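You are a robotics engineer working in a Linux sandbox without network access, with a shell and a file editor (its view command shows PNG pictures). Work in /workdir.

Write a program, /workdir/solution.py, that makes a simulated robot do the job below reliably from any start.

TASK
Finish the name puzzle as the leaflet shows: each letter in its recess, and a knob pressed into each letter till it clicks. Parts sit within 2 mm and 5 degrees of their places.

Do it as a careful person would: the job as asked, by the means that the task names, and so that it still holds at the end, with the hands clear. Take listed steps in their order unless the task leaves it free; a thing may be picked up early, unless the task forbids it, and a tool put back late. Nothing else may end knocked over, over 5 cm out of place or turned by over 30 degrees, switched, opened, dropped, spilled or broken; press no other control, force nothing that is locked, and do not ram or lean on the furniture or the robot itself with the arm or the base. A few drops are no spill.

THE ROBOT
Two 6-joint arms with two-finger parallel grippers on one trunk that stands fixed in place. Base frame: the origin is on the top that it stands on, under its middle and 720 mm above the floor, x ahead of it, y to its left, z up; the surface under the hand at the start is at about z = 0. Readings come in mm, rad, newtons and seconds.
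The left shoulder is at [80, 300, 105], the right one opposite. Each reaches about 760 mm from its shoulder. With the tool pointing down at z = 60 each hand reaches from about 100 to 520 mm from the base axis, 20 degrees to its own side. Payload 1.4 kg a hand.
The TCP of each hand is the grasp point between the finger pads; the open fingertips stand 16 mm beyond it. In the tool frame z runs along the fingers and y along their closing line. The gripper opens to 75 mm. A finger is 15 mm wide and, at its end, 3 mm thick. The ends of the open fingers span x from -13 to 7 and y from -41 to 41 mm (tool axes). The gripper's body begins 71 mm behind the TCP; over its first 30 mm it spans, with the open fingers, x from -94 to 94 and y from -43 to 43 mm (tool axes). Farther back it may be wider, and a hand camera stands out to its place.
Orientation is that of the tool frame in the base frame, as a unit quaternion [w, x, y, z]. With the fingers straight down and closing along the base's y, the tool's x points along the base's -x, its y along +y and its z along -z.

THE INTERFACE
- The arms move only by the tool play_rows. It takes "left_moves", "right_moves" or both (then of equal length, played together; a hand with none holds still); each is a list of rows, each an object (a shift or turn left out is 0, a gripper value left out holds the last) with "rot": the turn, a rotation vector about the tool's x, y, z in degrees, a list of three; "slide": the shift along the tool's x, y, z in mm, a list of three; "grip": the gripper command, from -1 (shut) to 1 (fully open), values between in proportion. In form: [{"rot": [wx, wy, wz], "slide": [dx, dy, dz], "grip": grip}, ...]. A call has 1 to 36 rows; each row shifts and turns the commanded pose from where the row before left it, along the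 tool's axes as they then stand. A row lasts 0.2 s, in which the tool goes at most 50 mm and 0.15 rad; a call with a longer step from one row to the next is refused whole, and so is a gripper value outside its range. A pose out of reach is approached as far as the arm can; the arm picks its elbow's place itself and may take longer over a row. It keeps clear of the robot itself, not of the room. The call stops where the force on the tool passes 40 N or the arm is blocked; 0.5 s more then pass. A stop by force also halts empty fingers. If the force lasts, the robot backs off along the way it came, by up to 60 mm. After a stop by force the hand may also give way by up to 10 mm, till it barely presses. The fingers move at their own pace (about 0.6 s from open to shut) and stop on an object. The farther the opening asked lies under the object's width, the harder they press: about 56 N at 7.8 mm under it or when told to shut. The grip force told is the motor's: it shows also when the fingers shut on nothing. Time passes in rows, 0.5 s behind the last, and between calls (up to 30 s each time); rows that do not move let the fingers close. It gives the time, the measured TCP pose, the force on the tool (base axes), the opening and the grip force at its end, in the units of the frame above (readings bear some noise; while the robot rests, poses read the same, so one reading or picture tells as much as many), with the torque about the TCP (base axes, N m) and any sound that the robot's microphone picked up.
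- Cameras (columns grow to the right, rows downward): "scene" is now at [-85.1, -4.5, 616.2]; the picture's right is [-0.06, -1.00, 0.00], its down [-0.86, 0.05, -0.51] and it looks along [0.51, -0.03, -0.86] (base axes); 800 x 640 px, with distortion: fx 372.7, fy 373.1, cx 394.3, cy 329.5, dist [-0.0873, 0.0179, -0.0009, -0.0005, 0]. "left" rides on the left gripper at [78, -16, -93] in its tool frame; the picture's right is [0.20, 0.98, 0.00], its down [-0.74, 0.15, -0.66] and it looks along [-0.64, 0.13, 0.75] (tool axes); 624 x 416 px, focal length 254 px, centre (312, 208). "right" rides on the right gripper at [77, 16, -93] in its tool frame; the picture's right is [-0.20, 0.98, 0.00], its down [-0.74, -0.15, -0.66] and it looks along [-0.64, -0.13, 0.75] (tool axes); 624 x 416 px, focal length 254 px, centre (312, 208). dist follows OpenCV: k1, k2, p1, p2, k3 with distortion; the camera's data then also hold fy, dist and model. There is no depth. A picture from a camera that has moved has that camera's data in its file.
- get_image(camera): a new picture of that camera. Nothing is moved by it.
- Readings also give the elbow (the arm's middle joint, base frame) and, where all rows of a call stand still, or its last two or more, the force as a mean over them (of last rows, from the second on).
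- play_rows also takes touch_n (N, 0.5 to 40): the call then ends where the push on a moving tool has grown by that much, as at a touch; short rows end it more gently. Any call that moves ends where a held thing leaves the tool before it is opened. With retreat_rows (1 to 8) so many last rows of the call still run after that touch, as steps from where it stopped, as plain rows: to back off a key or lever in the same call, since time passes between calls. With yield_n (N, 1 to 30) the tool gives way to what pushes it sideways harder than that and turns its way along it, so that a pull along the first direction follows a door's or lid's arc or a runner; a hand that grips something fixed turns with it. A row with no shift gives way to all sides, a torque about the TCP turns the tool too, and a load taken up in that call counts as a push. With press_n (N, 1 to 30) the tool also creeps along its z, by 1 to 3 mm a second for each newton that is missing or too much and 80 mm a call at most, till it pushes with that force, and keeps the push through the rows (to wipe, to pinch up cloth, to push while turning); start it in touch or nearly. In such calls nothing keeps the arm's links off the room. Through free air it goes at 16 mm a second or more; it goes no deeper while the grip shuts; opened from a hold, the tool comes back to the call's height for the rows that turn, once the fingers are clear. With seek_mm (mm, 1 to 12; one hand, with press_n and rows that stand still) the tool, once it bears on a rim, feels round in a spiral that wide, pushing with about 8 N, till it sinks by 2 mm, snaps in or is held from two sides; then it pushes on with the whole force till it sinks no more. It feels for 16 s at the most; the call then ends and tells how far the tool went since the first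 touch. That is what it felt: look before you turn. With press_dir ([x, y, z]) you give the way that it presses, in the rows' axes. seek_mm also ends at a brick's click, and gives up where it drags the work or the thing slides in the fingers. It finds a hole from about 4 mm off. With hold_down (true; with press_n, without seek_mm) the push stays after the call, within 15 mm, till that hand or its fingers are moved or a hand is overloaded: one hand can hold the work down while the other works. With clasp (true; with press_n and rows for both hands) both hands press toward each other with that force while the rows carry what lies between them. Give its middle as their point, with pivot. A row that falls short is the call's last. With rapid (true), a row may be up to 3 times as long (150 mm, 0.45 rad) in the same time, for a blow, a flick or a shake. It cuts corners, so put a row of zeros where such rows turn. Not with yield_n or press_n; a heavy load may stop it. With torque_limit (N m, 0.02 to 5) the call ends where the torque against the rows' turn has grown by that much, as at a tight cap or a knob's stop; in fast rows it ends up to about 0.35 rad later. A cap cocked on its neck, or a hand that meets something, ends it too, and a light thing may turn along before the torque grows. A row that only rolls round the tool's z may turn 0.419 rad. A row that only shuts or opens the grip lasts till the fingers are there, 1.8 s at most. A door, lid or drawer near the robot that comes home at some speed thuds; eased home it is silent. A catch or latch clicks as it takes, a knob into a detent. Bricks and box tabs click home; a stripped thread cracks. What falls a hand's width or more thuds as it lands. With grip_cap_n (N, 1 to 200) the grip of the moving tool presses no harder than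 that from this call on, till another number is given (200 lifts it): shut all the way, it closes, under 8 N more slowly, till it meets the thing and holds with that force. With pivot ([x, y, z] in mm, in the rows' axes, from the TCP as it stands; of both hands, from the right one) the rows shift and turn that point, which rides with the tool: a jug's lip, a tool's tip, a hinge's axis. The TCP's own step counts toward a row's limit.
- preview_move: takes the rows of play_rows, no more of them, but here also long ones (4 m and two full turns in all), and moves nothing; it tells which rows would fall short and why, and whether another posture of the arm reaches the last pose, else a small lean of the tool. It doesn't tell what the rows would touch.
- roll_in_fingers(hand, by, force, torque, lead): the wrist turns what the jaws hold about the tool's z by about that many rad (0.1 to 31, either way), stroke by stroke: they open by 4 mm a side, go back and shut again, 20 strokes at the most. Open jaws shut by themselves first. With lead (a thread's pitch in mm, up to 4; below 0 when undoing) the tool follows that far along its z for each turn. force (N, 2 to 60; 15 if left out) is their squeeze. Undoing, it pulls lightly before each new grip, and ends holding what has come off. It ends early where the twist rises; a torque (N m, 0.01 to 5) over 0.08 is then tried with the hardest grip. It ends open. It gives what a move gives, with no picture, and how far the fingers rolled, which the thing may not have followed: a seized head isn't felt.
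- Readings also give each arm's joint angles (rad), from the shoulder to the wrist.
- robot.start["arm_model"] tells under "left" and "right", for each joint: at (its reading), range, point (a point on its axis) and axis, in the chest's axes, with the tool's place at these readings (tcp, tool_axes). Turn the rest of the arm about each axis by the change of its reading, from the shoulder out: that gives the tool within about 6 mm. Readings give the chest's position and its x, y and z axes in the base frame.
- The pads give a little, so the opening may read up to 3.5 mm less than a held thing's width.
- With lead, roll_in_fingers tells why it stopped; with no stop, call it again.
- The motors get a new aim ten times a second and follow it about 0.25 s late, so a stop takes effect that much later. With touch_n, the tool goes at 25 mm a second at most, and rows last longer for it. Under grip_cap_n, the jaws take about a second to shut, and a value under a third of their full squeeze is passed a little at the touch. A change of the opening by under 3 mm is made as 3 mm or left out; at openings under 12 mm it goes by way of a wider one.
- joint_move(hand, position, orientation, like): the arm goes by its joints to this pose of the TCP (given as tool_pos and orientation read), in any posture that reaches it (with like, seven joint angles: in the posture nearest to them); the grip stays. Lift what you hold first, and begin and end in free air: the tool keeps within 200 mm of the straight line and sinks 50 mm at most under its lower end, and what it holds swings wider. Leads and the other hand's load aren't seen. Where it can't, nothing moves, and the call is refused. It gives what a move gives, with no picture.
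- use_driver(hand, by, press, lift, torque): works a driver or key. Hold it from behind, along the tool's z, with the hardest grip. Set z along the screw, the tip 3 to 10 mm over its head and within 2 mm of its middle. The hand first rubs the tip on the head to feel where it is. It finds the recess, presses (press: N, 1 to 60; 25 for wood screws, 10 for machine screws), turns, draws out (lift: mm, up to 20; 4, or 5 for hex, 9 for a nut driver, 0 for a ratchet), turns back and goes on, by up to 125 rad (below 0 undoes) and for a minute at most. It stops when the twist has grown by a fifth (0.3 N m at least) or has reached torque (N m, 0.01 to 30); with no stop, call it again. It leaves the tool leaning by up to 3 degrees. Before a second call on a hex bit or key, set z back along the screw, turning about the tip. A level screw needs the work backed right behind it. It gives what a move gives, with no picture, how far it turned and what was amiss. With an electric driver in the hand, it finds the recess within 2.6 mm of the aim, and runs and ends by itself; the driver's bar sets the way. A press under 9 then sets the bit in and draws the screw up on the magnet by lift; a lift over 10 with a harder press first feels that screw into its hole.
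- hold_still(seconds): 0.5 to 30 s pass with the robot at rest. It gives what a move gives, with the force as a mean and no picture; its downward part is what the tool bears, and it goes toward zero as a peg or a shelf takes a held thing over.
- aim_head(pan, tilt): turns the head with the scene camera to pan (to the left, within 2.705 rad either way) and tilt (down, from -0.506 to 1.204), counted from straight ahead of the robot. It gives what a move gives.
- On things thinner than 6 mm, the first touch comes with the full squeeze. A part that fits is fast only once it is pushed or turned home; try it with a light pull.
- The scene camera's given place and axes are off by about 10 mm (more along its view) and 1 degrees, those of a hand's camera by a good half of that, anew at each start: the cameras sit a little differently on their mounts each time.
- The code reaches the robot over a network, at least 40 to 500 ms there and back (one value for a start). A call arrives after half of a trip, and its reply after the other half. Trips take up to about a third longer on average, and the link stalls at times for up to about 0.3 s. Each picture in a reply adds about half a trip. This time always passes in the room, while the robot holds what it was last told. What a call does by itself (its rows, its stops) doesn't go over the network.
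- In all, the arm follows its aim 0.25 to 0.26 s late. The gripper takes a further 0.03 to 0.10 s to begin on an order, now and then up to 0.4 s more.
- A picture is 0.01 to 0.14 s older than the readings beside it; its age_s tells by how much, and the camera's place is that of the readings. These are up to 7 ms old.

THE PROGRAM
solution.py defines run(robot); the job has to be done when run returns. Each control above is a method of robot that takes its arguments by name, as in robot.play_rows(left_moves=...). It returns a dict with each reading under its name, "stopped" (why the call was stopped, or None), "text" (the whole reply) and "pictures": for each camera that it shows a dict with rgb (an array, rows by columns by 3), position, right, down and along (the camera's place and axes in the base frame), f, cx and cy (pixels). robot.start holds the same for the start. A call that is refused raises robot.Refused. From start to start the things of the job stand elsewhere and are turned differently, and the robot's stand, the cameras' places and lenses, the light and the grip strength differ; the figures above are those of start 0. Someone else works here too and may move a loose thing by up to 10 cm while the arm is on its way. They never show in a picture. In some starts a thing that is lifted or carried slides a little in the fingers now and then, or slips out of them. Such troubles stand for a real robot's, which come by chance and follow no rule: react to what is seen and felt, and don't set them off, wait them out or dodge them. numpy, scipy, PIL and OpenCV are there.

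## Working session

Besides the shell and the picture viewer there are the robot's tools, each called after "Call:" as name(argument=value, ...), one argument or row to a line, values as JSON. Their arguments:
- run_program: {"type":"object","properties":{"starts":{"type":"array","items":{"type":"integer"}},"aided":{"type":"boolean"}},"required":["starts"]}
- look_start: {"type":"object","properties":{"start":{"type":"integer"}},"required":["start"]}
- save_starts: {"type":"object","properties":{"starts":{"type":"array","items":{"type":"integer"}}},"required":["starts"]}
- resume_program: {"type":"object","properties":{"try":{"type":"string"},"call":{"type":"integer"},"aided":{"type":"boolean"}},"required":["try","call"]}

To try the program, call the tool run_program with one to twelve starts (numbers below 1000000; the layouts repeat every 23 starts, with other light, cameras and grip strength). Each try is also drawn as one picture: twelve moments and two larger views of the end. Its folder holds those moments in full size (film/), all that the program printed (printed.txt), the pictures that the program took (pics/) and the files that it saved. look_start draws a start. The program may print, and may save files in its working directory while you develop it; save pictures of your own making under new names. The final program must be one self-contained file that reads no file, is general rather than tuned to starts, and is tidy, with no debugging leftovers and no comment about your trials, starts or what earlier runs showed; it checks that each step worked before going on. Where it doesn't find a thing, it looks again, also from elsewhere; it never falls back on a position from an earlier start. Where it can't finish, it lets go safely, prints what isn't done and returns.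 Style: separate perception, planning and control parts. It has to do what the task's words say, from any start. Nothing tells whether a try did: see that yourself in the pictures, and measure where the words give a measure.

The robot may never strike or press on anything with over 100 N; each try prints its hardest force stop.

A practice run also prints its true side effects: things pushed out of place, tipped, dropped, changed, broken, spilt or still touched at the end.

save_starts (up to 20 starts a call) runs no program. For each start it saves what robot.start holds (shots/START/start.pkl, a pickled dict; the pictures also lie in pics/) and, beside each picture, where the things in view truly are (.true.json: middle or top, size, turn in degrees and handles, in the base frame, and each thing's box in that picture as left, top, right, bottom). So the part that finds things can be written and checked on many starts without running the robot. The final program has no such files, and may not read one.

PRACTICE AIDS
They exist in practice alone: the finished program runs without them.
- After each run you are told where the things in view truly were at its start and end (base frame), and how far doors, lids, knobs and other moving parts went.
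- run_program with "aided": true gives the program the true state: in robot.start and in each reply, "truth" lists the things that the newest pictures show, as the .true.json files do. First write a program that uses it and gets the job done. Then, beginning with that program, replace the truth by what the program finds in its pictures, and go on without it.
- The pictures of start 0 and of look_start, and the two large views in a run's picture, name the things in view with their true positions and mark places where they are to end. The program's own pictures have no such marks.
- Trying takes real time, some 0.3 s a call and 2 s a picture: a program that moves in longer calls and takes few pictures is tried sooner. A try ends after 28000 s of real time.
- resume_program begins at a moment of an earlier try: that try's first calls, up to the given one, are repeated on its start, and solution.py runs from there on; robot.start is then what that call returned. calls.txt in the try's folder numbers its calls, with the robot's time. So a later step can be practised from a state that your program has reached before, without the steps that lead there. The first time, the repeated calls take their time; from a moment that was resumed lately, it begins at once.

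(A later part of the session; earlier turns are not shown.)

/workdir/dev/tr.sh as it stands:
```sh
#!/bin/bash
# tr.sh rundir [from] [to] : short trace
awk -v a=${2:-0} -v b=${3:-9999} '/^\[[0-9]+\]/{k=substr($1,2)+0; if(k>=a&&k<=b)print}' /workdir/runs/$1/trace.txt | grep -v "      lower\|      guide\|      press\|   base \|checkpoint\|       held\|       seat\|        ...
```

```bash
cd /workdir/runs; /workdir/dev/tr.sh 023_start12
```

```text
[2] calibrated left 7 [294.41 251.49 18. ] -89.71 0.62
[2] calibrated right 7 [294.63 250.97 18. ] -89.78 0.50
[2] letter H [153.98 88.61 9.63] -116.47 [-3.08 6.29] 0.84 108
[2] letter A [ 175.65 -124.57 2.97] 72.34 [-2.52 -2.15] 0.89 89
[2] letter E [151.93 -5.13 -1.89] -118.66 [ 1.63 14.06] 0.98 136
[5] letter Z [194.02 435.99 9.09] -50.53 [ 0.44 -0.23] 0.96 164
[5] stands [0. 0.09 0. 0. 0. ]
[5] knob 0.64 [253.24 535.67 11.65] [ 0.61 -0.78 -0.12] 0
[6] letter L [332.43 526.54 8.18] 175.26 [-2.6 -0.73] 1.00 55
[6] stands [0.23 0.11 0. 0. 0. ]
[6] knob 0.89 [252.64 534.17 11.65] [ 0.59 -0.8 -0.12] 1
[6] knob 0.77 [353.49 620.44 11.65] [-0.55 -0.82 -0.12] 0
[6] knob 0.76 [256.35 639.87 11.65] [ 0.64 -0.76 -0.12] 0
[7] letter L [336.14 526.79 6.55] 174.73 [-11.02 -2.8 ] 0.94 85
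[7] stands [0.36 0. 0.48 0. 0. ]
[7] knob 0.89 [252.8 533.72 11.65] [ 0.58 -0.8 -0.12] 1
[7] knob 0.88 [256.16 639.57 11.65] [ 0.64 -0.76 -0.12] 1
[7] knob 0.83 [353.69 620.08 11.65] [-0.56 -0.82 -0.12] 1
[8] letter L [335.49 526.5 5.42] 173.71 [-1.68 0.7 ] 1.00 124
[8] stands [0. 0. 0.14 0. 0. ]
[8] knob 0.85 [253.95 533.21 11.65] [ 0.59 -0.8 -0.12] 1
[8] knob 0.68 [354.17 619.1 11.65] [-0.53 -0.84 -0.12] 1
[9] stands [0.35 0.3 0.26 0. 0. ]
[9] knob 0.88 [257.21 638.11 11.65] [ 0.65 -0.75 -0.12] 1
[9] knob 0.86 [253.72 532.99 11.65] [ 0.6 -0.79 -0.12] 1
[9] knob 0.78 [353.86 619.15 11.65] [-0.55 -0.83 -0.12] 1
[11] letter H [155.96 87.82 7.2 ] 63.07 [ 4.1 -9.26] 0.75 122
[11] stands [0. 0. 0. 0.39 0.34]
[11] knob 0.39 [ 301. -193.84 5.65] [-0.89 -0.44 -0.12] 0
[12] knob 0.89 [376.55 -80.26 11.65] [-0.61 0.79 -0.12] 0
[12] knob 0.60 [ 298.78 -192.83 5.65] [-0.88 -0.46 -0.12] 1
[12] searched 2 ['H', 'A', 'Z', 'E', 'L'] [(0.89, array([253., 534., 12.])), (0.83, array([354., 620., 12.])), (0.88, array([257., 638., 12.])), (0.89
[12] ===== do_letter H 248.20
[13] letter H [155.09 88.34 9.16] -117.00 [-5.53 8.91] 0.80 118
[13] move left True 1.87 46 7.50 -6.00
[14] hover [ 0.97 -0.34 -0.47 -0.73 -0.7 0.17] 0.76 123
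[14] grip 44.80 46
[16] aim [-4.44 0.52 36.02] depth 0.00
[16] left 1.94
[17] aim [ 0.6 -0.08 2.77] depth -2.12
[17] in -3.52 1
[18] recess H 0.84 92 [ 0.23 -2.25 2.25 -1.27 1.41 0.35] 3.43 misfit 2.34
[18] ===== do_letter A 344.90
[19] letter A [ 171.72 -125.15 7.43] 73.02 [-0.63 1.81] 0.90 82
[19] move left True 2.56 49.80 7.50 0.00
[20] hover [ 1.46 -0.85 3.11 -1.49 0.65 -0.27] 0.97 110
[20] grip 48.60 49.80
[22] aim [-3.32 1.05 35.33] depth 0.00
[22] left 0.16
[23] aim [-0.04 0.69 2.04] depth 0.18
[23] in -3.19 1
[24] recess A 0.91 81 [-0.58 0.19 -0.25 -0.28 1.17 0.13] 0.42 misfit 0.69
[24] ===== do_letter Z 481.40
[25] letter Z [192.69 438.42 8.65] -50.57 [-1.3 0.35] 0.96 114
[25] move left True 0.50 56 7.50 12.00
[26] hover [ 1.46 0.69 -0.76 -0.46 -0.75 0.03] 0.91 123
[26] grip 54.80 56
[28] aim [-0.99 -0.31 35.14] depth 0.00
[28] left 0.66
[29] aim [-0.68 -0.82 1.91] depth -1.15
[29] left -0.31
[30] aim [-0.39 -0.36 3.53] depth -1.70
[30] in -5.47 2
[31] recess Z 0.96 102 [ 0.54 -0.83 0.2 0.02 -0.34 0.11] 0.34 misfit 1.44
[31] ===== do_letter E 605.20
[32] letter E [145.36 -5.17 6.08] -116.47 [-6.04 7.19] 0.79 121
[32] move left True 1.90 56 7.50 -6.00
[33] hover [-2.19 1.94 2.15 -0.07 -2.54 0.33] 0.82 137
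[33] grip 54.80 56
[35] aim [-0.81 2.15 33.81] depth 0.00
[35] left 1.64
[36] aim [-0. -0.45 1.73] depth -1.12
[36] in -3.50 1
[37] recess E 0.92 117 [-1.4 -0.22 0.53 -0.3 0.78 0.23] 0.96 misfit 1.41
[37] ===== do_letter L 699.10
[38] letter L [334.12 527.02 8.79] 174.74 [-8.33 -1.53] 0.92 83
[38] stands [0. 0.33 0.16 0. 0. ]
[38] knob 0.85 [250.87 533.83 11.65] [ 0.59 -0.8 -0.12] 1
[38] knob 0.70 [352.16 621.2 11.65] [-0.54 -0.83 -0.12] 1
[38] move left False 4.88 16 7.50 0.00
[39] hover [-1.46 0.69 -0.23 0.21 -2.55 -0.57] 0.95 82
[39] grip 15.10 16
[40] laid 3.50 [186.55 22.7 28.55]
[40] ===== do_letter L 755.10
[41] letter L [197.59 30.1 7.24] 45.60 [ 0.64 -2.42] 0.98 99
[41] move left True 0.99 56 7.50 12.00
[42] hover [-1.14 -0.18 1.35 1.06 0.82 -0.94] 0.94 110
[42] grip 55.10 56
[44] aim [ 0.13 -3.96 32.59] depth 0.00
[44] left -1.46
[45] aim [-0.49 -3.54 3.2 ] depth 13.60
[45] left -2.31
[46] aim [0.13 1.57 3.05] depth 4.96
[46] left 2.84
[47] aim [ 1.32 -0.84 1.84] depth -1.34
[47] in -3.92 3
[48] recess L 0.98 88 [ 0.41 0.37 0.87 0.12 1.6 -0.01] 1.48 misfit 2.03
[48] ===== do_knob H 906.20
[49] stands [0. 0.08 0. 0. 0. ]
[49] knob 0.85 [252.74 533.77 11.65] [ 0.59 -0.8 -0.12] 0
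[49] knob 0.69 [355.08 620.93 11.65] [-0.56 -0.82 -0.12] 1
[49] knob 0.45 [256.59 640.41 11.65] [ 0.65 -0.75 -0.12] 1
[49] move left True 1.94 7.00 75.00 [7.97 0. ] [ 0.09 -0. 10.12]
[50] hover [ 0.25 -0.1 -1.52 -0.15 -0.53 -0. ]
[50] touch 2.49 5.00
[50] grip 11.60 13.00
[50] expected [-0.1 0. 9.98] 74.62
[51] held knob [ 0.24 0.17 10.5 ] 82.02 -2.78 11.60
[51] pivot [181. -22. -8.5] 46.00
[52] held knob [-0.23 0.2 11.13] 77.11 -1.61 11.60
[53] held knob [-1.42 -0.32 11.31] 8.10 0.99 11.60
[54] held knob [-1.32 -0.26 11.44] 7.70 0.66 11.60
[54] letter [-0.28 0.49 -0.33 0.06 0.03 -0.66] 0.89 101
[54] aim [-3.83 -0.19 21.49] depth 0.00
[55] held knob [-1.44 -0.12 11.63] 7.59 0.55 11.60
[55] letter [ 0.47 0.45 -0.51 0.03 0.04 -0.77] 0.85 93
[55] aim [ 0.25 -0.82 12.11] depth 0.00
[55] in -4.90 0
[55] HEARD snap
[55] ===== do_knob A 1036.40
[56] stands [0. 0. 0. 0. 0.24]
[56] knob 0.81 [375.27 -80.3 11.65] [-0.59 0.8 -0.12] 1
[56] knob 0.78 [ 297.69 -191.16 5.65] [-0.89 -0.45 -0.12] 0
[56] move left True 5.40 7.00 91.34 [ -7.58 -17.71] [ 2.26 -0. 15.08]
[57] hover [ 0.96 1.14 -7.54 -0.67 -0.55 -0.01]
[57] touch 7.09 5.00
[57] SETBACK something is in the way of the fingers
[57] ===== do_knob A 1112.40
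[58] knob 0.66 [ 297.34 -188.76 5.65] [-0.88 -0.45 -0.12] 0
[58] move left True 4.94 3.50 91.11 [-7.85 -9.95] [ 2.3 0. 12.27]
[59] hover [ 0.72 2.67 -5.69 -0.7 -0.63 -0.01]
[59] SETBACK a pose is beyond the left arm's reach
[59] ===== do_knob A 1160.70
[60] knob 0.56 [376.28 -77.56 11.65] [-0.62 0.77 -0.12] 1
[60] knob 0.53 [ 298.38 -189.73 5.65] [-0.88 -0.45 -0.12] 0
[60] push right [ 311.73 -171.66 11.6 ] [ 301.23 -189.84 11.6 ] [ 0.43 -0.25 -0.87]
[60] ===== do_knob A 1213.50
[61] knob 0.80 [ 299.97 -226.4 5.65] [-0.94 0.3 -0.12] 0
[61] move left True 7.70 7.00 112.47 [-29.9 -9.95] [ 5.37 -0. 12.71]
[62] hover [ 1.93 3.53 -16.1 0.36 -2.21 0. ]
[62] touch 8.13 5.00
[62] SETBACK something is in the way of the fingers
[62] ===== do_knob A 1275.30
[63] knob 0.73 [ 299.13 -225.97 5.65] [-0.95 0.3 -0.12] 0
[63] move left True 7.69 7.00 112.47 [-29.9 -9.95] [ 5.37 0. 12.71]
[64] hover [ 1.89 4.04 -15.89 0.4 -1.04 0. ]
[64] touch 7.46 5.00
[64] SETBACK something is in the way of the fingers
[64] ===== do_knob A 1345.50
[65] knob 0.62 [374.45 -76.53 11.65] [-0.59 0.8 -0.12] 1
[65] knob 0.58 [ 299.57 -226.41 5.65] [-0.94 0.31 -0.12] 0
[65] push right [ 322.68 -226.06 2.89] [ 301.68 -226.06 2.89] [ 0.34 -0. -0.94]
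[65] ===== do_knob A 1398.40
[66] knob 0.67 [ 281.94 -226.76 5.65] [-0.9 0.43 -0.12] 0
[66] move left True 7.62 7.00 112.47 [-29.9 -9.95] [ 5.37 -0. 12.71]
[67] hover [ 1.71 2.21 -13.67 -0.85 -1.84 -0.01]
[67] touch 7.40 5.00
[67] SETBACK something is in the way of the fingers
[67] ===== do_knob A 1457.00
[68] knob 0.72 [ 280.04 -225.62 5.65] [-0.89 0.43 -0.12] 0
[68] move right False 8.36 7.00 99.00 [-15.79 -0. ] [ 3.41 -0. 10.33]
[69] hover [ 0.21 -0.06 -1.49 -0.05 -0.02 -0. ]
[69] touch 0.76 5.00
[69] grip 11.60 13.00
[69] expected [ 4.63 0. 10.28] 99.25
[70] held knob [ 3.73 -0.12 10.47] 99.66 1.07 11.60
[70] laid 0.45 [196.94 -3.68 24.07]
[70] ===== do_knob A 1536.90
[71] knob 0.83 [194.38 -13.53 11.65] [-0.54 -0.84 -0.12] 0
[71] move left True 2.22 7.00 67.00 [15.79 0. ] [-1.01 -0. 10.33]
[72] hover [ 0.2 -0.22 -1.52 0.44 0.07 0.01]
[72] touch 3.04 5.00
[72] grip 11.90 13.00
[72] expected [-0.43 0. 10.48] 66.73
[73] held knob [-0.91 0.35 10.81] 70.55 -1.51 11.60
[73] pivot [181. -22. -8.5] 46.00
[74] held knob [-1.41 0.17 11.51] 67.17 0.33 11.60
[75] held knob [-2.58 -0.27 11.61] 5.36 0.67 11.60
[76] held knob [-2.32 0.4 11.56] 4.92 -0.41 11.60
[76] letter [ 0.34 0.78 -0.04 -0.03 -0.01 -0.43] 0.99 77
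[76] aim [-3.38 -0.15 21.28] depth 0.00
[77] held knob [-2.28 -0.19 11.55] 3.95 0.00 11.60
[77] letter [ 0.18 1.12 -0.14 -0.04 -0.05 -0.26] 1.00 71
[77] aim [ 0.15 -0.21 12.3 ] depth 0.00
[77] left -0.06
[78] held knob [-2.37 -0.11 11.59] 4.37 0.31 11.60
[78] letter [ 0.28 1.15 0.03 0.01 -0.02 -0.44] 1.00 70
[78] aim [-1.39 -1.34 11.52] depth 0.28
[78] in -6.52 1
[78] HEARD snap
[78] ===== do_knob Z 1728.00
[79] stands [0. 0. 0. 0. 0.24]
[79] knob 0.85 [375.38 -80.85 11.65] [-0.61 0.78 -0.12] 0
[79] move right False 10.72 7.00 -107.11 [22.95 -9.95] [-2. 0. 13.13]
[80] hover [-0.09 -1.82 0.91 0.31 1.19 0. ]
[80] touch 1.48 5.00
[80] grip 11.60 13.00
[80] expected [-1.51 0. 12.94] -108.01
[81] held knob [-3.51 -0.26 12.85] -110.70 3.01 11.60
[81] laid 0.63 [189.29 -6.97 25.86]
[81] ===== do_knob Z 1808.40
[82] knob 0.86 [195.15 -7.36 11.65] [ 0.84 -0.52 -0.12] 0
[82] move left True 3.97 7.00 -59.00 [-23.3 0. ] [ 4.45 0. 10.11]
[83] hover [-0.71 -0.4 5.68 0.22 -0.27 0. ]
[83] touch 3.21 5.00
[83] grip 11.60 13.00
[83] expected [9.87 0. 7.56] -58.52
[84] held knob [ 9.71 -0.18 7.64] -55.64 -0.07 11.60
[84] pivot [140. -52. -8.5] 46.00
[85] held knob [ 9.84 -0.14 7.83] -57.85 2.66 11.60
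[86] held knob [9.2 0.2 7.68] 18.74 0.42 11.30
[86] pivot [181. -22. -8.5] 46.00
[87] held knob [9.23 0.35 7.64] 17.77 0.23 11.30
[88] held knob [8.69 0.24 7.56] 3.27 0.97 11.30
[89] held knob [8.62 0.25 7.43] 4.43 0.44 11.30
[89] letter [-0.09 -0.4 0.29 -0.09 -0.11 0.16] 0.99 113
[89] aim [-1.98 0.72 20.02] depth 0.00
[90] held knob [8.74 0.22 7.37] 3.48 0.96 11.30
[90] letter [ 0.72 0.44 0.26 -0.12 -0.12 -0.07] 0.97 109
[90] aim [ 0.73 -0.07 11.46] depth 0.00
[90] in -4.63 0
[90] HEARD snap
[90] ===== do_knob E 1969.60
[91] stands [0.34 0.34 0.29 0. 0. ]
[91] knob 0.80 [255.96 640.95 11.65] [ 0.65 -0.75 -0.12] 0
[91] knob 0.79 [354.61 622.23 11.65] [-0.56 -0.82 -0.12] 1
[91] move left True 5.13 7.00 98.79 [-15.79 0. ] [ 3.41 -0. 10.33]
[92] hover [ 0.12 -0.54 -0.81 0.81 -0.62 0.01]
[92] touch 3.25 5.00
[92] grip 11.60 13.00
[92] expected [8.86 0. 8.74] 99.25
[93] held knob [9.41 0.08 9.13] 102.19 -2.29 11.60
[93] pivot [181. -22. -8.5] 53.00
[94] held knob [ 9.22 -0.01 9.39] 102.25 -1.86 11.60
[95] held knob [ 8.82 -0.27 9.92] 13.82 -1.23 11.60
[96] held knob [ 9.02 -0.21 10.21] 12.76 -1.05 11.60
[96] letter [-0.26 1.18 0.43 -0.05 -0.04 0.44] 0.94 92
[96] aim [-2.03 -0.07 19.36] depth 0.00
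[97] held knob [ 8.41 -0.22 10.27] 14.69 -0.89 11.60
[97] letter [ 0.03 0.95 0.53 -0.04 -0.05 0.56] 0.94 85
[97] aim [ 1. 1.23 12.24] depth 0.00
[97] left -1.09
[98] held knob [ 8.37 -0.17 10.56] 14.49 -0.38 11.60
[98] letter [ 0.59 1.63 0.28 -0.07 -0.05 0.36] 0.94 84
[98] aim [ 0.04 1.8 12.47] depth 1.11
[98] left 1.91
[99] held knob [ 8.32 -0.09 10.84] 14.10 -0.13 11.60
[99] letter [ 0.75 1.78 0.29 -0.06 -0.06 -0.07] 0.95 87
[99] aim [ 0.75 -1.32 12.71] depth -0.53
[99] left 0.10
[100] held knob [ 8.22 -0.13 11.08] 13.61 0.42 11.60
[100] letter [ 1.58 1.28 0.32 -0.08 0.01 -0.03] 0.96 87
[100] aim [ 1.08 -0.06 12.27] depth -0.39
[100] in -4.70 3
[100] HEARD snap
[100] ===== do_knob L 2214.10
[101] stands [0. 0. 0.39 0. 0. ]
[101] knob 0.87 [353.02 620.16 11.65] [-0.56 -0.82 -0.12] 0
[101] move left True 9.95 3.50 107.34 [-22.16 -17.71] [ 4.29 -0. 14.29]
[102] hover [ 0.52 0.4 -4.21 0.15 -0.54 0. ]
[102] touch 3.24 5.00
[102] grip 11.60 13.00
[102] expected [ 9.38 0. 12.33] 107.71
[103] held knob [ 9.44 0.01 12.51] 108.08 -1.81 11.60
[103] pivot [181. -22. -8.5] 60.00
[104] held knob [ 9.19 0.04 12.77] 107.28 -1.42 11.60
[105] held knob [ 9.08 -0.27 13.24] 53.05 -1.68 11.60
[105] pivot [-181. -22. -8.5] 46.00
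[106] held knob [ 8.82 -0.15 13.6 ] 52.52 -1.77 11.60
[107] held knob [ 7.83 -0.26 13.94] 10.46 -0.02 11.60
[108] held knob [ 7.55 -0.19 14.35] 11.14 -0.49 11.60
[108] letter [ 1.55 0.87 0.28 -0.01 0.06 -0.24] 1.00 67
[108] aim [-1.31 -1.33 20.08] depth 0.00
[109] held knob [ 7.26 -0.21 14.71] 12.09 -0.58 11.60
[109] letter [0.8 1.51 0.19 0.05 0.1 0.29] 0.91 70
[109] aim [-0.07 -0.45 10.66] depth 0.00
[109] left 0.91
[110] held knob [ 6.89 -0.08 15.08] 15.97 -0.89 11.60
[110] letter [ 1.5 0.96 0.31 -0.02 0.09 -0.39] 0.98 65
[110] aim [ 1.01 0.66 12.31] depth -0.57
[110] left 0.34
[111] held knob [ 6.73 -0.03 15.4 ] 12.44 -0.51 11.60
[111] letter [ 2.04 0.82 0.24 0.02 0.09 -0.1 ] 0.97 85
[111] aim [ 1.16 -2.3 11.86] depth -0.62
[111] left 0.02
[112] held knob [ 6.58 0.04 15.67] 12.72 -0.56 11.60
[112] letter [1.26 1. 0.26 0.04 0.11 0.1 ] 0.94 84
[112] aim [ 1.27 -1.65 12.65] depth -0.38
[112] in -5.17 3
[112] HEARD snap
[113] recess H 0.99 74 [ 0.09 -1.98 3.07 -1.18 -0.01 0.2 ] 3.64 misfit 2.86
[113] recess A 0.00 0 [ 0. -0. 0. 0. 0. 0.] 0.00 misfit 0.00
[113] recess Z 0.00 0 [-0. 0. 0. -0. -0. 0.] 0.00 misfit 0.00
[113] recess E 0.00 0 [0. 0. 0. 0. 0. 0.] 0.00 misfit 0.00
[113] recess L 0.00 0 [0. 0. 0. 0. 0. 0.] 0.00 misfit 0.00
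[114] recess A 0.93 56 [ 1.12 1.03 1.98 -2.22 -2.43 0.6 ] 4.14 misfit 2.72
[114] recess Z 0.95 18 [-1.17 -1.22 -0.07 0.37 -0.21 0.2 ] 0.19 misfit 2.73
[114] recess E 0.00 0 [ 0. 0. 0. -0. 0. 0.] 0.00 misfit 0.00
[114] recess L 0.00 0 [ 0. 0. 0. 0. -0. -0.] 0.00 misfit 0.00
[115] recess Z 1.00 105 [-0.13 -0.91 0.24 0.15 -0.06 -0.14] 0.34 misfit 1.27
[115] recess E 0.97 94 [ 0.46 0.21 1.07 0.18 -0.15 0.13] 1.21 misfit 1.63
[115] recess L 0.93 74 [-0.65 -0.46 -0.9 -0.48 0.28 -0.99] -0.57 misfit 2.05
[116] recess L 0.96 44 [ 0.83 -1.88 1.99 -0.52 -0.12 -0.4 ] 2.29 misfit 3.06
[116] ===== do_letter L 2529.20
[117] recess L 0.92 68 [-0.68 -0.69 -0.04 1.1 -0.84 0.27] 0.43 misfit 2.10
[118] recess H 0.99 87 [-0.22 -0.64 -0.58 3.86 -2.26 -0.17] 2.17 misfit 3.01
[118] recess A 0.00 0 [-0. 0. 0. 0. 0. -0.] 0.00 misfit 0.00
[118] recess Z 0.00 0 [-0. 0. -0. 0. 0. 0.] 0.00 misfit 0.00
[118] recess E 0.00 0 [0. 0. 0. 0. 0. 0.] 0.00 misfit 0.00
[118] recess L 0.00 0 [0. 0. 0. 0. 0. 0.] 0.00 misfit 0.00
[119] recess A 0.22 19 [-1.69 0.78 -0.65 -0.97 -0.65 -0.12] 0.12 misfit 3.09
[119] recess Z 0.89 8 [ 0. -1.19 0.25 0.13 0.29 0.64] 0.42 misfit 2.20
[119] recess E 0.00 0 [0. 0. 0. 0. 0. 0.] 0.00 misfit 0.00
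[119] recess L 0.00 0 [0. 0. 0. 0. 0. 0.] 0.00 misfit 0.00
[120] recess Z 0.99 84 [ 0.12 -0.67 1.04 -0.05 -0.28 -0.01] 1.17 misfit 1.07
[120] recess E 0.88 100 [ 0.13 -1.18 3.53 -3.55 -0.2 -0.23] 5.31 misfit 3.23
[120] recess L 0.92 47 [-0.1 0.22 -1.77 0.94 2.67 -0.25] -0.40 misfit 2.43
[121] recess E 0.84 87 [ 1.14 0.96 1.17 0.36 -0.08 -0.36] 1.38 misfit 1.89
[121] recess L 0.89 33 [-0.98 0.48 0.99 -0.05 -0.6 -0.16] 1.22 misfit 1.87
[122] recess L 0.98 59 [-0.24 -2.4 1.09 -1.6 2.21 -0.12] 2.63 misfit 2.31
```

```bash
cd /workdir/dev/src; cat 30_perception.py
```

```text
# ======================================================================================
# Perception: pictures, and fitting a model's edges to them
# ======================================================================================


def blurred(image, sigma):
    return cv2.GaussianBlur(image, (0, 0), sigma)


def fill(image, polygon, value=1):
    """Paint a polygon whose corners need not be whole pixels."""
    cv2.fillPoly(image, [np.round(np.clip(polygon, -9999, 9999) * 16).astype(np.int32)], value, shift=4)


def lookup(image, pixels):
    """The picture's values between its pixels."""
    if image.ndim == 3:
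        return np.stack([lookup(image[..., channel], pixels) for channel in range(image.shape[2])], axis=-1)
    return map_coordinates(image, [pixels[..., 1], pixels[..., 0]], order=1, mode="nearest")


def stated_pose(picture):
    """The camera's pose as its picture states it."""
    pose = shift(picture["position"])
    pose[:3, :3] = Rotation.from_matrix(np.c_[picture["right"], picture["down"], picture["along"]]).as_matrix()
    return pose


class Lens:
    """Turns points of a camera's frame into pixels, and knows which pixels are hidden."""

    def __init__(self, picture):
        self.focal = np.array([picture["f"], picture.get("fy", picture["f"])])
        self.centre = np.array([picture["cx"], picture["cy"]], float)
        self.distortion = np.array(picture.get("dist", np.zeros(5)), float)
        self.hidden = np.zeros(picture["rgb"].shape[:2], np.uint8)

    def project(self, points):
        x, y = np.moveaxis(points[..., :2] / np.maximum(points[..., 2:], 1.0), -1, 0)
        if self.distortion.any():
            k1, k2, p1, p2, k3 = self.distortion
            square = np.minimum(x * x + y * y, 2.5)
            gain = 1 + square * (k1 + square * (k2 + square * k3))
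            x, y = (x * gain + 2 * p1 * x * y + p2 * (square + 2 * x * x),
                    y * gain + 2 * p2 * x * y + p1 * (square + 2 * y * y))
        return np.stack([x, y], axis=-1) * self.focal + self.centre

    def shows(self, pixels, border=4):
        size = np.array(self.hidden.shape[::-1])
        whole = np.clip(np.round(pixels), 0, size - 1).astype(int)
        inside = np.all((pixels >= border) & (pixels < size - border), axis=-1)
        return inside & (self.hidden[whole[..., 1], whole[..., 0]] == 0)

    def hide(self, outlines, margin=3):
        """Mark what lies within some outlines in the picture, or near them."""
        covered = np.zeros_like(self.hidden)
        for outline in outlines:
            fill(covered, outline)
        self.hidden |= cv2.dilate(covered, cv2.getStructuringElement(cv2.MORPH_ELLIPSE, (2 * margin + 1,) * 2))

    def hide_hand(self, mount, opening, margin=3):
        """Mark what the fingers and the gripper's body cover."""
        outer, pad = FINGER_OUTER_EDGE, FINGER_PAD_EDGE
        root = np.array([(7.6, 28, -62), (7.6, 2, -62), (-80, 2, -62)])
        pieces = [finger_points(np.vstack(piece), side, opening) for side in (-1, 1)
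                  for piece in ((outer[:2], pad), (outer[1:], pad[2:], [(7, 0.8, -11)], root))]
        pieces.append(np.array([(x, y, z) for x in (7.6, -80) for y in (-60, 60) for z in (-61, -90)]))
        self.hidden[:] = 0
        self.hide([hull(self.project(carry(invert(mount), piece))) for piece in pieces], margin)


class View(Lens):
    """A picture with the pose of its camera."""

    def __init__(self, picture, pose):
        super().__init__(picture)
        self.rgb = picture["rgb"].astype(np.float32)
        self.smooth = blurred(self.rgb, 0.7)
        self.move_to(pose)

    def move_to(self, pose):
        self.pose, self.eye = pose, place(pose)

    def pixels(self, points):
        return self.project(carry(invert(self.pose), points))

    def sees(self, points):
        return self.shows(self.pixels(points))

    def hide_solid(self, points):
        """Mark what a convex thing covers."""
        local = carry(invert(self.pose), points)
        if local[:, 2].min() > 10:
            self.hide([hull(self.project(local))])

    def hide_part(self, part):
        if isinstance(part, Knob):
            self.hide_solid(carry(part.pose, part.shell))
        elif carry(invert(self.pose) @ part.pose, part.shell)[:, 2].min() > 10:
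            layers = [at_height(OUTLINES[part.name], z) for z in np.linspace(0, LETTER_THICKNESS, 8)]
            self.hide(self.pixels(carry(part.pose, layers)))

    def hide_knobs(self, workplace):
        """Mark the knobs that stand in letters."""
        for letter in workplace.letters.values():
            if letter.has_knob and letter.pose is not None:
                self.hide_part(Knob(standing_knob(letter.mouth)))

    def hide_things(self, workplace, base_too=True):
        """Mark what is no loose knob: letters, stands, the arms' feet, clutter and, unless told not to, the base."""
        self.hide_knobs(workplace)
        for letter in workplace.letters.values():
            if letter.pose is not None and not letter.seated:
                self.hide_solid(carry(letter.pose, letter.shell))
            elif letter.pose is not None and base_too:
                self.hide_part(letter)
        outlines = [workplace.on_table(stand + STAND_OUTLINE) for stand in STAND_PLACES]
        outlines += [arm_foot(hand)[:2] + FOOT_PLATE for hand in HANDS] + workplace.clutter
        if base_too:
            outlines += [workplace.on_table(rectangle(u, u + 45, -48, 48)) for u in np.linspace(-177, 132, 8)]
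        for outline in outlines:
            self.hide_solid(np.vstack([at_height(outline, BOARD_TOP), at_height(outline, STOP_TOP)]))

    def scale(self, point):
        """Pixels for each mm at a point."""
        return self.focal[0] / max(carry(invert(self.pose), point)[2], 1.0)

    def on_plane(self, pixels, z):
        """Where the rays of pixels meet a level plane; for a lens without distortion."""
        rays = at_height((pixels - self.centre) / self.focal, 1.0) @ self.pose[:3, :3].T
        return self.eye + rays * ((z - self.eye[2]) / np.minimum(rays[..., 2], -1e-6))[..., None]

    def flattened(self, image, frame, half_size, cell=1.0):
        """An image redrawn in the xy plane of a frame, and where it is to be seen."""
        xs, ys = (np.arange(-half, half + cell / 2, cell) for half in half_size)
        pixels = self.pixels(carry(frame, at_height(np.dstack(np.meshgrid(xs, ys)), 0))).astype(np.float32)
        return cv2.remap(image, pixels, None, cv2.INTER_LINEAR, borderMode=cv2.BORDER_REPLICATE), self.shows(pixels)

    def colour(self, name, hue_slack=0.0):
        """How much richer in a letter's hue each pixel is than the background; glare and shade change that little."""
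        low, high, least, most = COLOURS[name]
        hue, saturation, value = cv2.split(cv2.cvtColor(self.smooth / 255, cv2.COLOR_RGB2HSV))
        off_hue = np.abs((hue - (low + high) / 2 + 180) % 360 - 180) - (high - low) / 2
        richness = saturation * np.sqrt(value)
        background = richness[(off_hue < 12) & (richness < most) & (value > 0.3)]
        level = max(np.percentile(background, 70) if background.size > 3000 else 0, least)
        return np.clip(0.5 + (hue_slack - off_hue) / 6, 0, 1) * np.clip((richness - level - 0.03) / (0.6 * level + 0.12), 0, 1)

    def edge_normals(self, pose, points, along, outward):
        """Pixels of edge points, and the edges' normals there on their outward side."""
        pixels = self.pixels(carry(pose, points))
        normals = unit(self.pixels(carry(pose, points + 0.1 * along)) - pixels)[:, ::-1] * [1, -1]
        towards = self.pixels(carry(pose, points + 0.1 * outward)) - pixels
        return pixels, normals * np.sign((normals * towards).sum(1))[:, None]


def slopes(image, pixels, normals, reach):
    """The image's slope across edges, at steps of half a pixel within a reach of them."""
    steps = np.arange(-reach, reach + 0.1, 0.5)
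    line = pixels[:, None] + steps[:, None] * normals[:, None]
    sideways = (normals[:, ::-1] * [1, -1])[:, None] * 0.8
    return np.gradient(sum(lookup(image, line + k * sideways) for k in (-1, 0, 1)) / 3, 0.5, axis=1)


def strongest(response):
    """Offsets and heights of the peaks in rows of responses that were taken by slopes()."""
    rows = np.arange(len(response))
    best = np.clip(response.argmax(1), 1, response.shape[1] - 2)
    before, peak, after = (response[rows, best + k] for k in (-1, 0, 1))
    fraction = np.clip(0.5 * (before - after) / np.minimum(before - 2 * peak + after, -1e-9), -1, 1)
    return (best + fraction - (response.shape[1] - 1) / 2) / 2, peak


@dataclass
class Edges:
    """Model points, and how far along its normal the picture's edge lies from each."""
    points: np.ndarray
    normals: np.ndarray
    offsets: np.ndarray
    found: np.ndarray
    on_outline: np.ndarray


@dataclass
class Fit:
    """A fitted pose; support is the share of the edge points in sight that agree with it."""
    pose: np.ndarray
    information: np.ndarray
    support: float
    count: int


def trust(shifts, turns):
    """The information matrix of a pose that is known within so many mm and rad."""
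    return np.diag(1 / np.r_[np.broadcast_to(shifts, 3), np.broadcast_to(turns, 3)] ** 2)


def trust_moved(information, relative):
    """A frame's information matrix, for a frame that stands at a pose relative to it."""
    rotation, adjoint = relative[:3, :3], np.zeros((6, 6))
    adjoint[:3, :3] = adjoint[3:, 3:] = rotation
    adjoint[:3, 3:] = np.cross(np.eye(3), place(relative)) @ rotation
    return adjoint.T @ information @ adjoint


def fit_pose(view, pose, measure, reaches, prior, expected=None):
    """Move a pose until the model's edges lie on the picture's, searching ever closer.

    measure(pose, reach) gives the Edges.  The prior holds the pose near the expected one.
    Blur makes outlines look wider or narrower; that is fitted along with the pose.
    """
    expected = pose if expected is None else expected
    weights_of_prior = np.zeros((7, 7))
    weights_of_prior[:6, :6], weights_of_prior[6, 6] = prior, 1 / 0.3 ** 2
    for reach in reaches:
        edges = measure(pose, reach)
        if edges.found.sum() < 8:
            return Fit(pose, np.zeros((6, 6)), 0.0, 0)
        pixels = view.pixels(carry(pose, edges.points))
        moved = [view.pixels(carry(pose @ twist(step), edges.points)) for step in 1e-4 * np.eye(6)]
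        jacobian = np.c_[((np.array(moved) - pixels) * edges.normals).sum(2).T / 1e-4, edges.on_outline]
        drift = np.r_[untwist(invert(expected) @ pose), 0]
        errors, noise = edges.offsets, max(0.7, reach / 3)
        for _ in range(5):
            weights = edges.found / (1 + (errors / max(0.4, reach / 4)) ** 2) / noise ** 2
            information = jacobian.T @ (jacobian * weights[:, None])
            step = np.linalg.solve(information + weights_of_prior,
                                   jacobian.T @ (weights * edges.offsets) - weights_of_prior @ drift)
            errors = edges.offsets - jacobian @ step
        pose = pose @ twist(step[:6])
    agree = edges.found & (np.abs(errors) < 0.8)
    return Fit(pose, information[:6, :6], agree.mean(), int(agree.sum()))


# ======================================================================================
# Perception: the fingers and the base, and the calibration that they give
# ======================================================================================


def finger_edges(opening):
    """Points on the open fingers' outlines, with the edges' directions and outward sides."""
    outer, pad = FINGER_OUTER_EDGE, FINGER_PAD_EDGE
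    end = (outer[0] + pad[0]) / 2
    pieces = [(outer[0], outer[1], np.linspace(0.08, 0.92, 10), Y), (outer[1], outer[2], np.linspace(0.08, 0.85, 10), Y),
              (pad[1], pad[2], np.linspace(0.05, 0.6, 10), -Y), (pad[0], pad[1], (0.35, 0.65), -Y),
              (end - Y / 2, end + Y / 2, (0.3, 0.5, 0.7), Z)]
    rows = np.array([(a + share * (b - a), unit(b - a), outward) for a, b, shares, outward in pieces for share in shares])
    return [np.vstack([finger_points(rows[:, k], side, opening * (k == 0)) for side in (-1, 1)]) for k in range(3)]


def find_mount(pictures, stated_mount, opening):
    """The camera's pose on the tool, from the outlines of the open fingers."""
    view = View(pictures[0], np.eye(4))
    brightness = np.mean([blurred(picture["rgb"].max(2).astype(np.float32), 0.8) for picture in pictures], axis=0)
    soft = np.log(blurred(brightness, 1.5) + 15)
    gradient = np.dstack(np.gradient(soft)[::-1])
    points, along, outward = finger_edges(opening)
    tool = invert(stated_mount)
    normals = view.edge_normals(tool, points, along, outward)[1]
    across = np.arange(-16, 17, 1.5)
    trials = shift(list(itertools.product(across, across, np.arange(-24, 25, 4)))) @ tool
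    scores = np.clip((lookup(gradient, view.project(carry(trials, points))) * normals).sum(2), -0.12, 0.12).sum(1)

    def measure(pose, reach):
        pixels, normals = view.edge_normals(pose, points, along, outward)
        offsets, peaks = strongest(slopes(brightness, pixels, normals, reach))
        return Edges(points, normals, offsets, peaks > 3, np.zeros(len(points)))
    fit = fit_pose(view, trials[scores.argmax()], measure, (5, 3, 2, 2), trust(20, 0.008))
    return invert(fit.pose) if fit.support > 0.6 else None


def find_base_roughly(view):
    """The base in a wide view: a bright strip with the darker board all round it."""
    brightness = np.log(view.smooth[..., 0] + 20)
    template = np.full((70, 200), -1.0, np.float32)
    template[12:58, 12:188] = 1
    template -= template.mean()
    best = (0.45, None)
    for angle in np.arange(-24, 25, 3) * DEG:
        frame = shift([280, 0, BASE_TOP]) @ turn(Z, angle - np.pi / 2)
        flat, seen = view.flattened(brightness, frame, (700, 200), 2.0)
        flat[~seen] = np.median(flat[seen])
        _, score, _, corner = cv2.minMaxLoc(cv2.matchTemplate(flat, template, cv2.TM_CCOEFF_NORMED))
        if score > best[0]:
            best = (score, frame @ shift([2 * corner[0] + 199 - 700, 2 * corner[1] + 69 - 200, 0]))
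    return best[1]


def recess_walls(names, eye):
    """Tops, feet and directions of the recesses' walls that an eye sees, in the base's frame."""
    rows = []
    for name in names:
        rim = grown(OUTLINES[name], RECESS_RIM) + [RECESS_PLACES[name], 0]
        points, along, normals = along_sides(rim, 2.0, 3.0)
        feet = at_height(points - RECESS_CHAMFER * normals, -RECESS_DEPTH)
        facing = ((eye[:2] - points) * normals).sum(1) < -0.05 * eye[2]
        free = depth_in(rim, feet + (eye - feet) * RECESS_DEPTH / (eye[2] + RECESS_DEPTH)) > 0.9
        rows.append(np.stack([at_height(points, 0), feet, at_height(along, 0)])[:, facing & free])
    return np.concatenate(rows, axis=1)


def recess_edges(view, names, base, reach):
    """Look for the dark walls of empty recesses."""
    tops, feet, along = recess_walls(names, carry(invert(base), view.eye))
    shown = view.sees(carry(base, tops)) & view.sees(carry(base, feet))
    tops, feet, along = tops[shown], feet[shown], along[shown]
    middles = (tops + feet) / 2
    pixels, normals = view.edge_normals(base, middles, along, feet - tops)
    half = np.maximum(((view.pixels(carry(base, feet)) - pixels) * normals).sum(1), 1)[:, None] * normals
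    blue = view.smooth[..., 2]
    offsets, peaks = strongest(slopes(blue, pixels + half, normals, reach) - slopes(blue, pixels - half, normals, reach))
    return Edges(middles, normals, offsets, peaks > 10, np.zeros(len(middles)))


def fit_empty_base(view, base, reaches, prior, expected=None):
    return fit_pose(view, base, lambda pose, reach: recess_edges(view, NAME, pose, reach), reaches, prior, expected)


def find_base(view, guess):
    """The empty base in a hand camera's view, from a guess that may be some centimetres off."""
    flat, seen = view.flattened(np.log(view.rgb[..., 2] + 20), guess, (240, 110))
    lines = blurred(np.minimum(cv2.morphologyEx(flat, cv2.MORPH_BLACKHAT, np.ones((9, 9))), 0.8) * seen, 2).astype(np.float32)
    tops, feet, _ = recess_walls(NAME, carry(invert(guess), view.eye))
    best = (-1.0, guess)
    for angle, size in itertools.product(np.arange(-9, 9.1, 1.5) * DEG, (0.92, 0.96, 1.0, 1.04, 1.08)):
        cells = np.round(carry(turn(Z, angle), (tops + feet) / 2)[:, :2] * size + [180, 60]).astype(int)
        template = np.zeros((121, 361), np.float32)
        template[np.clip(cells[:, 1], 0, 120), np.clip(cells[:, 0], 0, 360)] = 1
        _, score, _, corner = cv2.minMaxLoc(cv2.matchTemplate(lines, template, cv2.TM_CCORR))
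        if score > best[0]:
            pose = guess @ shift([corner[0] - 60, corner[1] - 50, 0]) @ turn(Z, angle)
            pose[:3, 3] = view.eye + (place(pose) - view.eye) / size
            best = (score, pose)
    return fit_empty_base(view, best[1], (12, 8, 5, 3, 2, 2), trust(60, 0.2))


def scene_correction(view, base, rough_base):
    """What to apply to the scene camera's stated pose, so that it sees the base where it is."""
    prior = trust_moved(trust(10, 0.02), invert(view.pose) @ base)
    fit = fit_empty_base(view, rough_base, (4, 3, 2, 2), prior, base)
    return base @ invert(fit.pose if fit.support > 0.6 else rough_base)


class Calibration:
    """Fits both arms' chains, together with the base's pose, to sightings of the base."""
    SPREAD = np.r_[Chain.SPREAD.ravel(), Chain.SPREAD.ravel(), 15.0, 15.0, 0.04]

    def __init__(self, chains, rough_base):
        self.chains = chains
        self.base = self.rough_base = rough_base
        self.scaled = np.zeros(len(self.SPREAD))
        self.sightings = {chain: [] for chain in chains}

    def add(self, chain, readings, trend, tool_on_base, information):
        """Note where a tool stood in the base's frame at these joint readings."""
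        covariance = 2 * invert(information + trust(100, 1)) + invert(trust(0.45, 0.0018))
        self.sightings[chain].append((readings, trend, tool_on_base, np.linalg.cholesky(invert(covariance)).T))

    def residuals(self, scaled):
        *terms, x, y, angle = scaled * self.SPREAD
        self.base = self.rough_base @ shift([x, y, 0]) @ turn(Z, angle)
        errors = [scaled]
        for chain, own in zip(self.chains, np.reshape(terms, (2, -1, 6))):
            chain.set_terms(Chain.USUAL + own)
            if self.sightings[chain]:
                readings, trends, tools, weights = map(np.array, zip(*self.sightings[chain]))
                model = chain.tool(readings + chain.error(readings, trends))
                errors.append((weights @ untwist(invert(self.base @ tools) @ model)[..., None]).ravel())
        return np.concatenate(errors)

    def solve(self):
        self.scaled = least_squares(self.residuals, self.scaled, loss="soft_l1", f_scale=2.5, ftol=1e-4).x
        self.residuals(self.scaled)
```

```bash
cd /workdir/dev/src; cat 40_parts.py; cat ../ov.py ../ed.py
```

```text
# ======================================================================================
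# Perception: letters
# ======================================================================================


def letter_outline(name, eye, with_foot):
    """Edge points of a letter for an eye in its frame, and which of them border on other things."""
    outline = OUTLINES[name]
    points, along, normals = along_sides(outline, 2.0, 1.5)
    steepness = ((eye[:2] - points) * normals).sum(1) / (eye[2] - LETTER_THICKNESS)

    def passes_by(z):
        beside = at_height(points + 1.5 * normals, z)
        shares = (np.linspace(0, LETTER_THICKNESS, 5) - z) / (eye[2] - z)
        return np.all([depth_in(outline, beside + share * (eye - beside)) < -0.5 for share in shares], axis=0)
    far = (steepness <= 0) & passes_by(LETTER_THICKNESS)
    near = (steepness > 0) & passes_by(0.0) & with_foot
    inner = ~far & (np.abs(steepness) > 0.2)
    index = np.r_[np.flatnonzero(far), np.flatnonzero(near), np.flatnonzero(inner)]
    heights = np.repeat([LETTER_THICKNESS - LETTER_BEVEL, LETTER_BEVEL, LETTER_THICKNESS - LETTER_BEVEL],
                        [far.sum(), near.sum(), inner.sum()])
    on_outline = np.arange(len(index)) < far.sum() + near.sum()
    return at_height(points[index], heights), at_height(along[index], 0), at_height(normals[index], 0), on_outline


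def letter_edges(view, colour, name, pose, reach, with_foot):
    """Look for the border of a letter's colour and, once close, for the edges of its top."""
    points, along, outward, on_outline = letter_outline(name, carry(invert(pose), view.eye), with_foot)
    keep = view.sees(carry(pose, points)) & (on_outline | (reach < 4))
    pixels, normals = view.edge_normals(pose, points[keep], along[keep], outward[keep])
    contrast = length(slopes(view.smooth, pixels, normals, reach))
    fading = np.sqrt(np.maximum(-slopes(colour, pixels, normals, reach), 0))
    offsets, peaks = strongest(contrast * np.where(on_outline[keep, None], 2 * fading, 1))
    found = (peaks > 4) & (lookup(colour, pixels + (offsets[:, None] - 2.5) * normals) > 0.15)
    return Edges(points[keep], normals, offsets, found, on_outline[keep])


def fit_letter(view, name, pose, reaches, prior, with_foot=True):
    colour = blurred(view.colour(name, 14), 0.8)
    return fit_pose(view, pose, lambda pose, reach: letter_edges(view, colour, name, pose, reach, with_foot), reaches, prior)


def find_seat(view, name, workplace, is_empty):
    """A letter's pose in its recess as a view has it, by the recesses and the seated letters nearest to it."""
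    near = [letter for letter in workplace.letters.values() if abs(RECESS_PLACES[letter.name] - RECESS_PLACES[name]) < 140]
    empty = [letter.name for letter in near if not letter.seated and (is_empty or letter.name != name)]
    colours = {letter.name: blurred(view.colour(letter.name, 14), 0.8) for letter in near if letter.seated and letter.name != name}
    to_base = invert(seat_pose(np.eye(4), name))

    def measure(seat, reach):
        sets = [(to_base, recess_edges(view, empty, seat @ to_base, reach))] if empty else []
        for other, colour in colours.items():
            frame = seat_pose(to_base, other)
            sets.append((frame, letter_edges(view, colour, other, seat @ frame, reach, False)))
        return Edges(*map(np.concatenate, zip(*((carry(frame, edges.points), edges.normals, edges.offsets, edges.found, edges.on_outline)
                                                for frame, edges in sets))))
    seat = seat_pose(workplace.base, name)
    fit = fit_pose(view, seat, measure, (6, 4, 3, 2, 2), trust((1.2, 1.2, 0.5), 0.002))
    trace("      seat", fit.support, fit.count, D(invert(seat) @ fit.pose))  #DEV
    return fit.pose if fit.support > 0.45 and fit.count >= 12 else seat


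def letter_template(name, angle, sweep, cell, half):
    """A letter seen in its top's plane, where its foot seems swept aside: 1 on it, -1 beside it."""
    top = carry(turn(Z, angle), at_height(OUTLINES[name], 0))[:, :2]
    body = np.zeros((2 * half + 1,) * 2, np.uint8)
    for share in np.linspace(0, 1, 6):
        fill(body, (top + share * sweep) / cell + half)
    return ((2.0 * body - cv2.dilate(body, np.ones((11, 11)))) / body.sum()).astype(np.float32)


def find_letter(view, name, workplace, near, radius):
    """The best fit of a letter that lies within a radius of a place, or None."""
    cell, half, window = 1.5, 38, 50
    frame = shift(at_height(near, BOARD_TOP + LETTER_THICKNESS))
    colour, seen = view.flattened(np.minimum(2 * view.colour(name), 1), frame, (radius + window * cell,) * 2, cell)
    evidence = ((2 * colour - 1) * seen).astype(np.float32)
    heaps = (cv2.blur(colour * seen, (27, 27)) - cv2.blur(colour * seen, (91, 91)))[window:-window, window:-window]
    trials = []
    for _ in range(4):
        _, height, _, (column, row) = cv2.minMaxLoc(heaps)
        cv2.circle(heaps, (column, row), 22, 0.0, -1)
        spot = place(frame) + [column * cell - radius, row * cell - radius, 0]
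        if height < 0.12 or not workplace.in_work_area(spot):
            continue
        patch = evidence[row:row + 2 * window + 1, column:column + 2 * window + 1]
        sweep = (view.eye - spot)[:2] * LETTER_THICKNESS / (view.eye[2] - BOARD_TOP)
        for angle in np.arange(0, 360, 8) * DEG:
            scores = cv2.matchTemplate(patch, letter_template(name, angle, sweep, cell, half), cv2.TM_CCORR)
            _, score, _, corner = cv2.minMaxLoc(scores)
            top = spot + at_height((np.array(corner) + half - window) * cell, 0)
            top += (view.eye - top) * (workplace.floor(top) - BOARD_TOP) / (view.eye - top)[2]
            trials.append((score, shift(top - LETTER_THICKNESS * Z) @ turn(Z, angle)))
    fits = []
    for score, pose in sorted(trials, key=lambda trial: -trial[0])[:4]:
        if score > 0.25:
            reach = np.clip(round(5 * view.scale(place(pose))), 3, 9)
            fits.append(fit_letter(view, name, pose, (reach, reach, 4, 3, 2, 2), trust((20, 20, 4), (0.1, 0.1, 0.3))))
    fits = [fit for fit in fits if fit.support > 0.55 and fit.count >= 45]
    return max(fits, key=lambda fit: fit.count * fit.support, default=None)


def seat_misfit(view, name, workplace):
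    """How far a letter's corners seem to be from their places in the recess, in units of what a view can tell."""
    seat = find_seat(view, name, workplace, False)
    fit = fit_letter(view, name, seat, (6, 4, 3, 2, 2), trust(3, 0.05), with_foot=False)
    corners = at_height(OUTLINES[name], LETTER_THICKNESS)
    misses, sights = carry(fit.pose, corners) - carry(seat, corners), unit(view.eye - carry(seat, corners))
    misfit = np.hypot(length(np.cross(misses, sights)) / 0.7, (misses * sights).sum(1) / 1.8).max()
    trace("   recess", name, fit.support, fit.count, D(invert(seat) @ fit.pose), misses[:, 2].max(), "misfit", misfit)  #DEV
    return misfit if fit.support > 0.6 and fit.count >= 35 else np.inf


def find_held_letter(view, name, tool, expected):
    """The pose in the tool's frame of a letter between the fingers, which may have slid; or None."""
    fits = []
    for reaches, turns in (((7, 5, 3, 2, 2), (0.015, 0.06, 0.015)), ((14, 10, 7, 5, 3, 2, 2), (0.08, 0.25, 0.1))):
        prior = trust_moved(trust((reaches[0] / 2, 0.6, reaches[0] / 3), turns), expected)
        fits.append(fit_letter(view, name, tool @ expected, reaches, prior))
        trace("      held", fits[-1].support, fits[-1].count, D(expected @ invert(tool @ expected) @ fits[-1].pose @ invert(expected)))  #DEV
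    fit = fits[int(fits[1].count > 1.15 * fits[0].count)]
    return invert(tool) @ fit.pose if fit.support > 0.4 and fit.count >= 25 else None


def find_clutter(view, workplace):
    """Outlines of brightly coloured heaps on the table that are too big for a letter."""
    saturation = cv2.cvtColor(view.smooth / 255, cv2.COLOR_RGB2HSV)[..., 1]
    frame = workplace.base @ shift([0, -110, 12])
    flat, seen = view.flattened(saturation, frame, (760, 190), 2.0)
    vivid = cv2.morphologyEx(((flat > 0.62) & seen).astype(np.uint8), cv2.MORPH_OPEN, np.ones((11, 11)))
    outlines = cv2.findContours(vivid, cv2.RETR_EXTERNAL, cv2.CHAIN_APPROX_SIMPLE)[0]
    return [carry(frame, at_height(hull(outline) * 2 - [760, 190], 0))[:, :2]
            for outline in outlines if cv2.contourArea(outline) * 4 > 6000]


import sys; sys.path.insert(0,'/workdir/dev')
from lib import *
import lib
lib.trace=lambda *a:None
from PIL import Image, ImageDraw
from h1 import sheet
def load(r):
    import glob
    return pickle.load(open(glob.glob(f'/workdir/runs/{r}*/log.pkl')[0],'rb'))
def mkview(l,m=3):
    v=View(l['picture'],l['pose'])
    if l['hand']: v.hide_hand(l['mount'],l['opening'],m)
    return v
LAST={}
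_fp=lib.fit_pose
def fp(view,pose,measure,reaches,prior,expected=None):
    f=_fp(view,pose,measure,reaches,prior,expected); LAST['e']=measure(f.pose,2); LAST['pose']=f.pose; return f
lib.fit_pose=fp
def draw(v,centre,h=70,S=3.4,text='',img=None,edges=True):
    c=np.round(v.pixels(centre)).astype(int)
    im=Image.fromarray(np.uint8(v.rgb if img is None else np.dstack([img*255]*3))).crop((c[0]-h,c[1]-h,c[0]+h,c[1]+h)).resize((int(2*h*S),)*2,Image.BICUBIC); d=ImageDraw.Draw(im)
    if edges:
        e=LAST['e']; px=v.pixels(carry(LAST['pose'],e.points))
        for (x,y),f,o in zip((px-c+h+0.5)*S,e.found,e.offsets): d.ellipse((x-1.5,y-1.5,x+1.5,y+1.5),fill=(0,255,255) if not f else (0,255,0) if abs(o)<0.9 else (255,0,255))
    d.text((3,3),text,fill=(255,255,255),stroke_width=1,stroke_fill=(0,0,0))
    return im
def sub(p, pairs):
    p='/workdir/dev/src/'+p; s=open(p).read()
    for a,b in pairs:
        if isinstance(a,tuple):
            i=s.index(a[0]); j=s.index(a[1],i) if a[1] else len(s); s=s[:i]+b+s[j:]
        else:
            assert s.count(a)==1,(p,a,s.count(a)); s=s.replace(a,b)
    open(p,'w').write(s)
```

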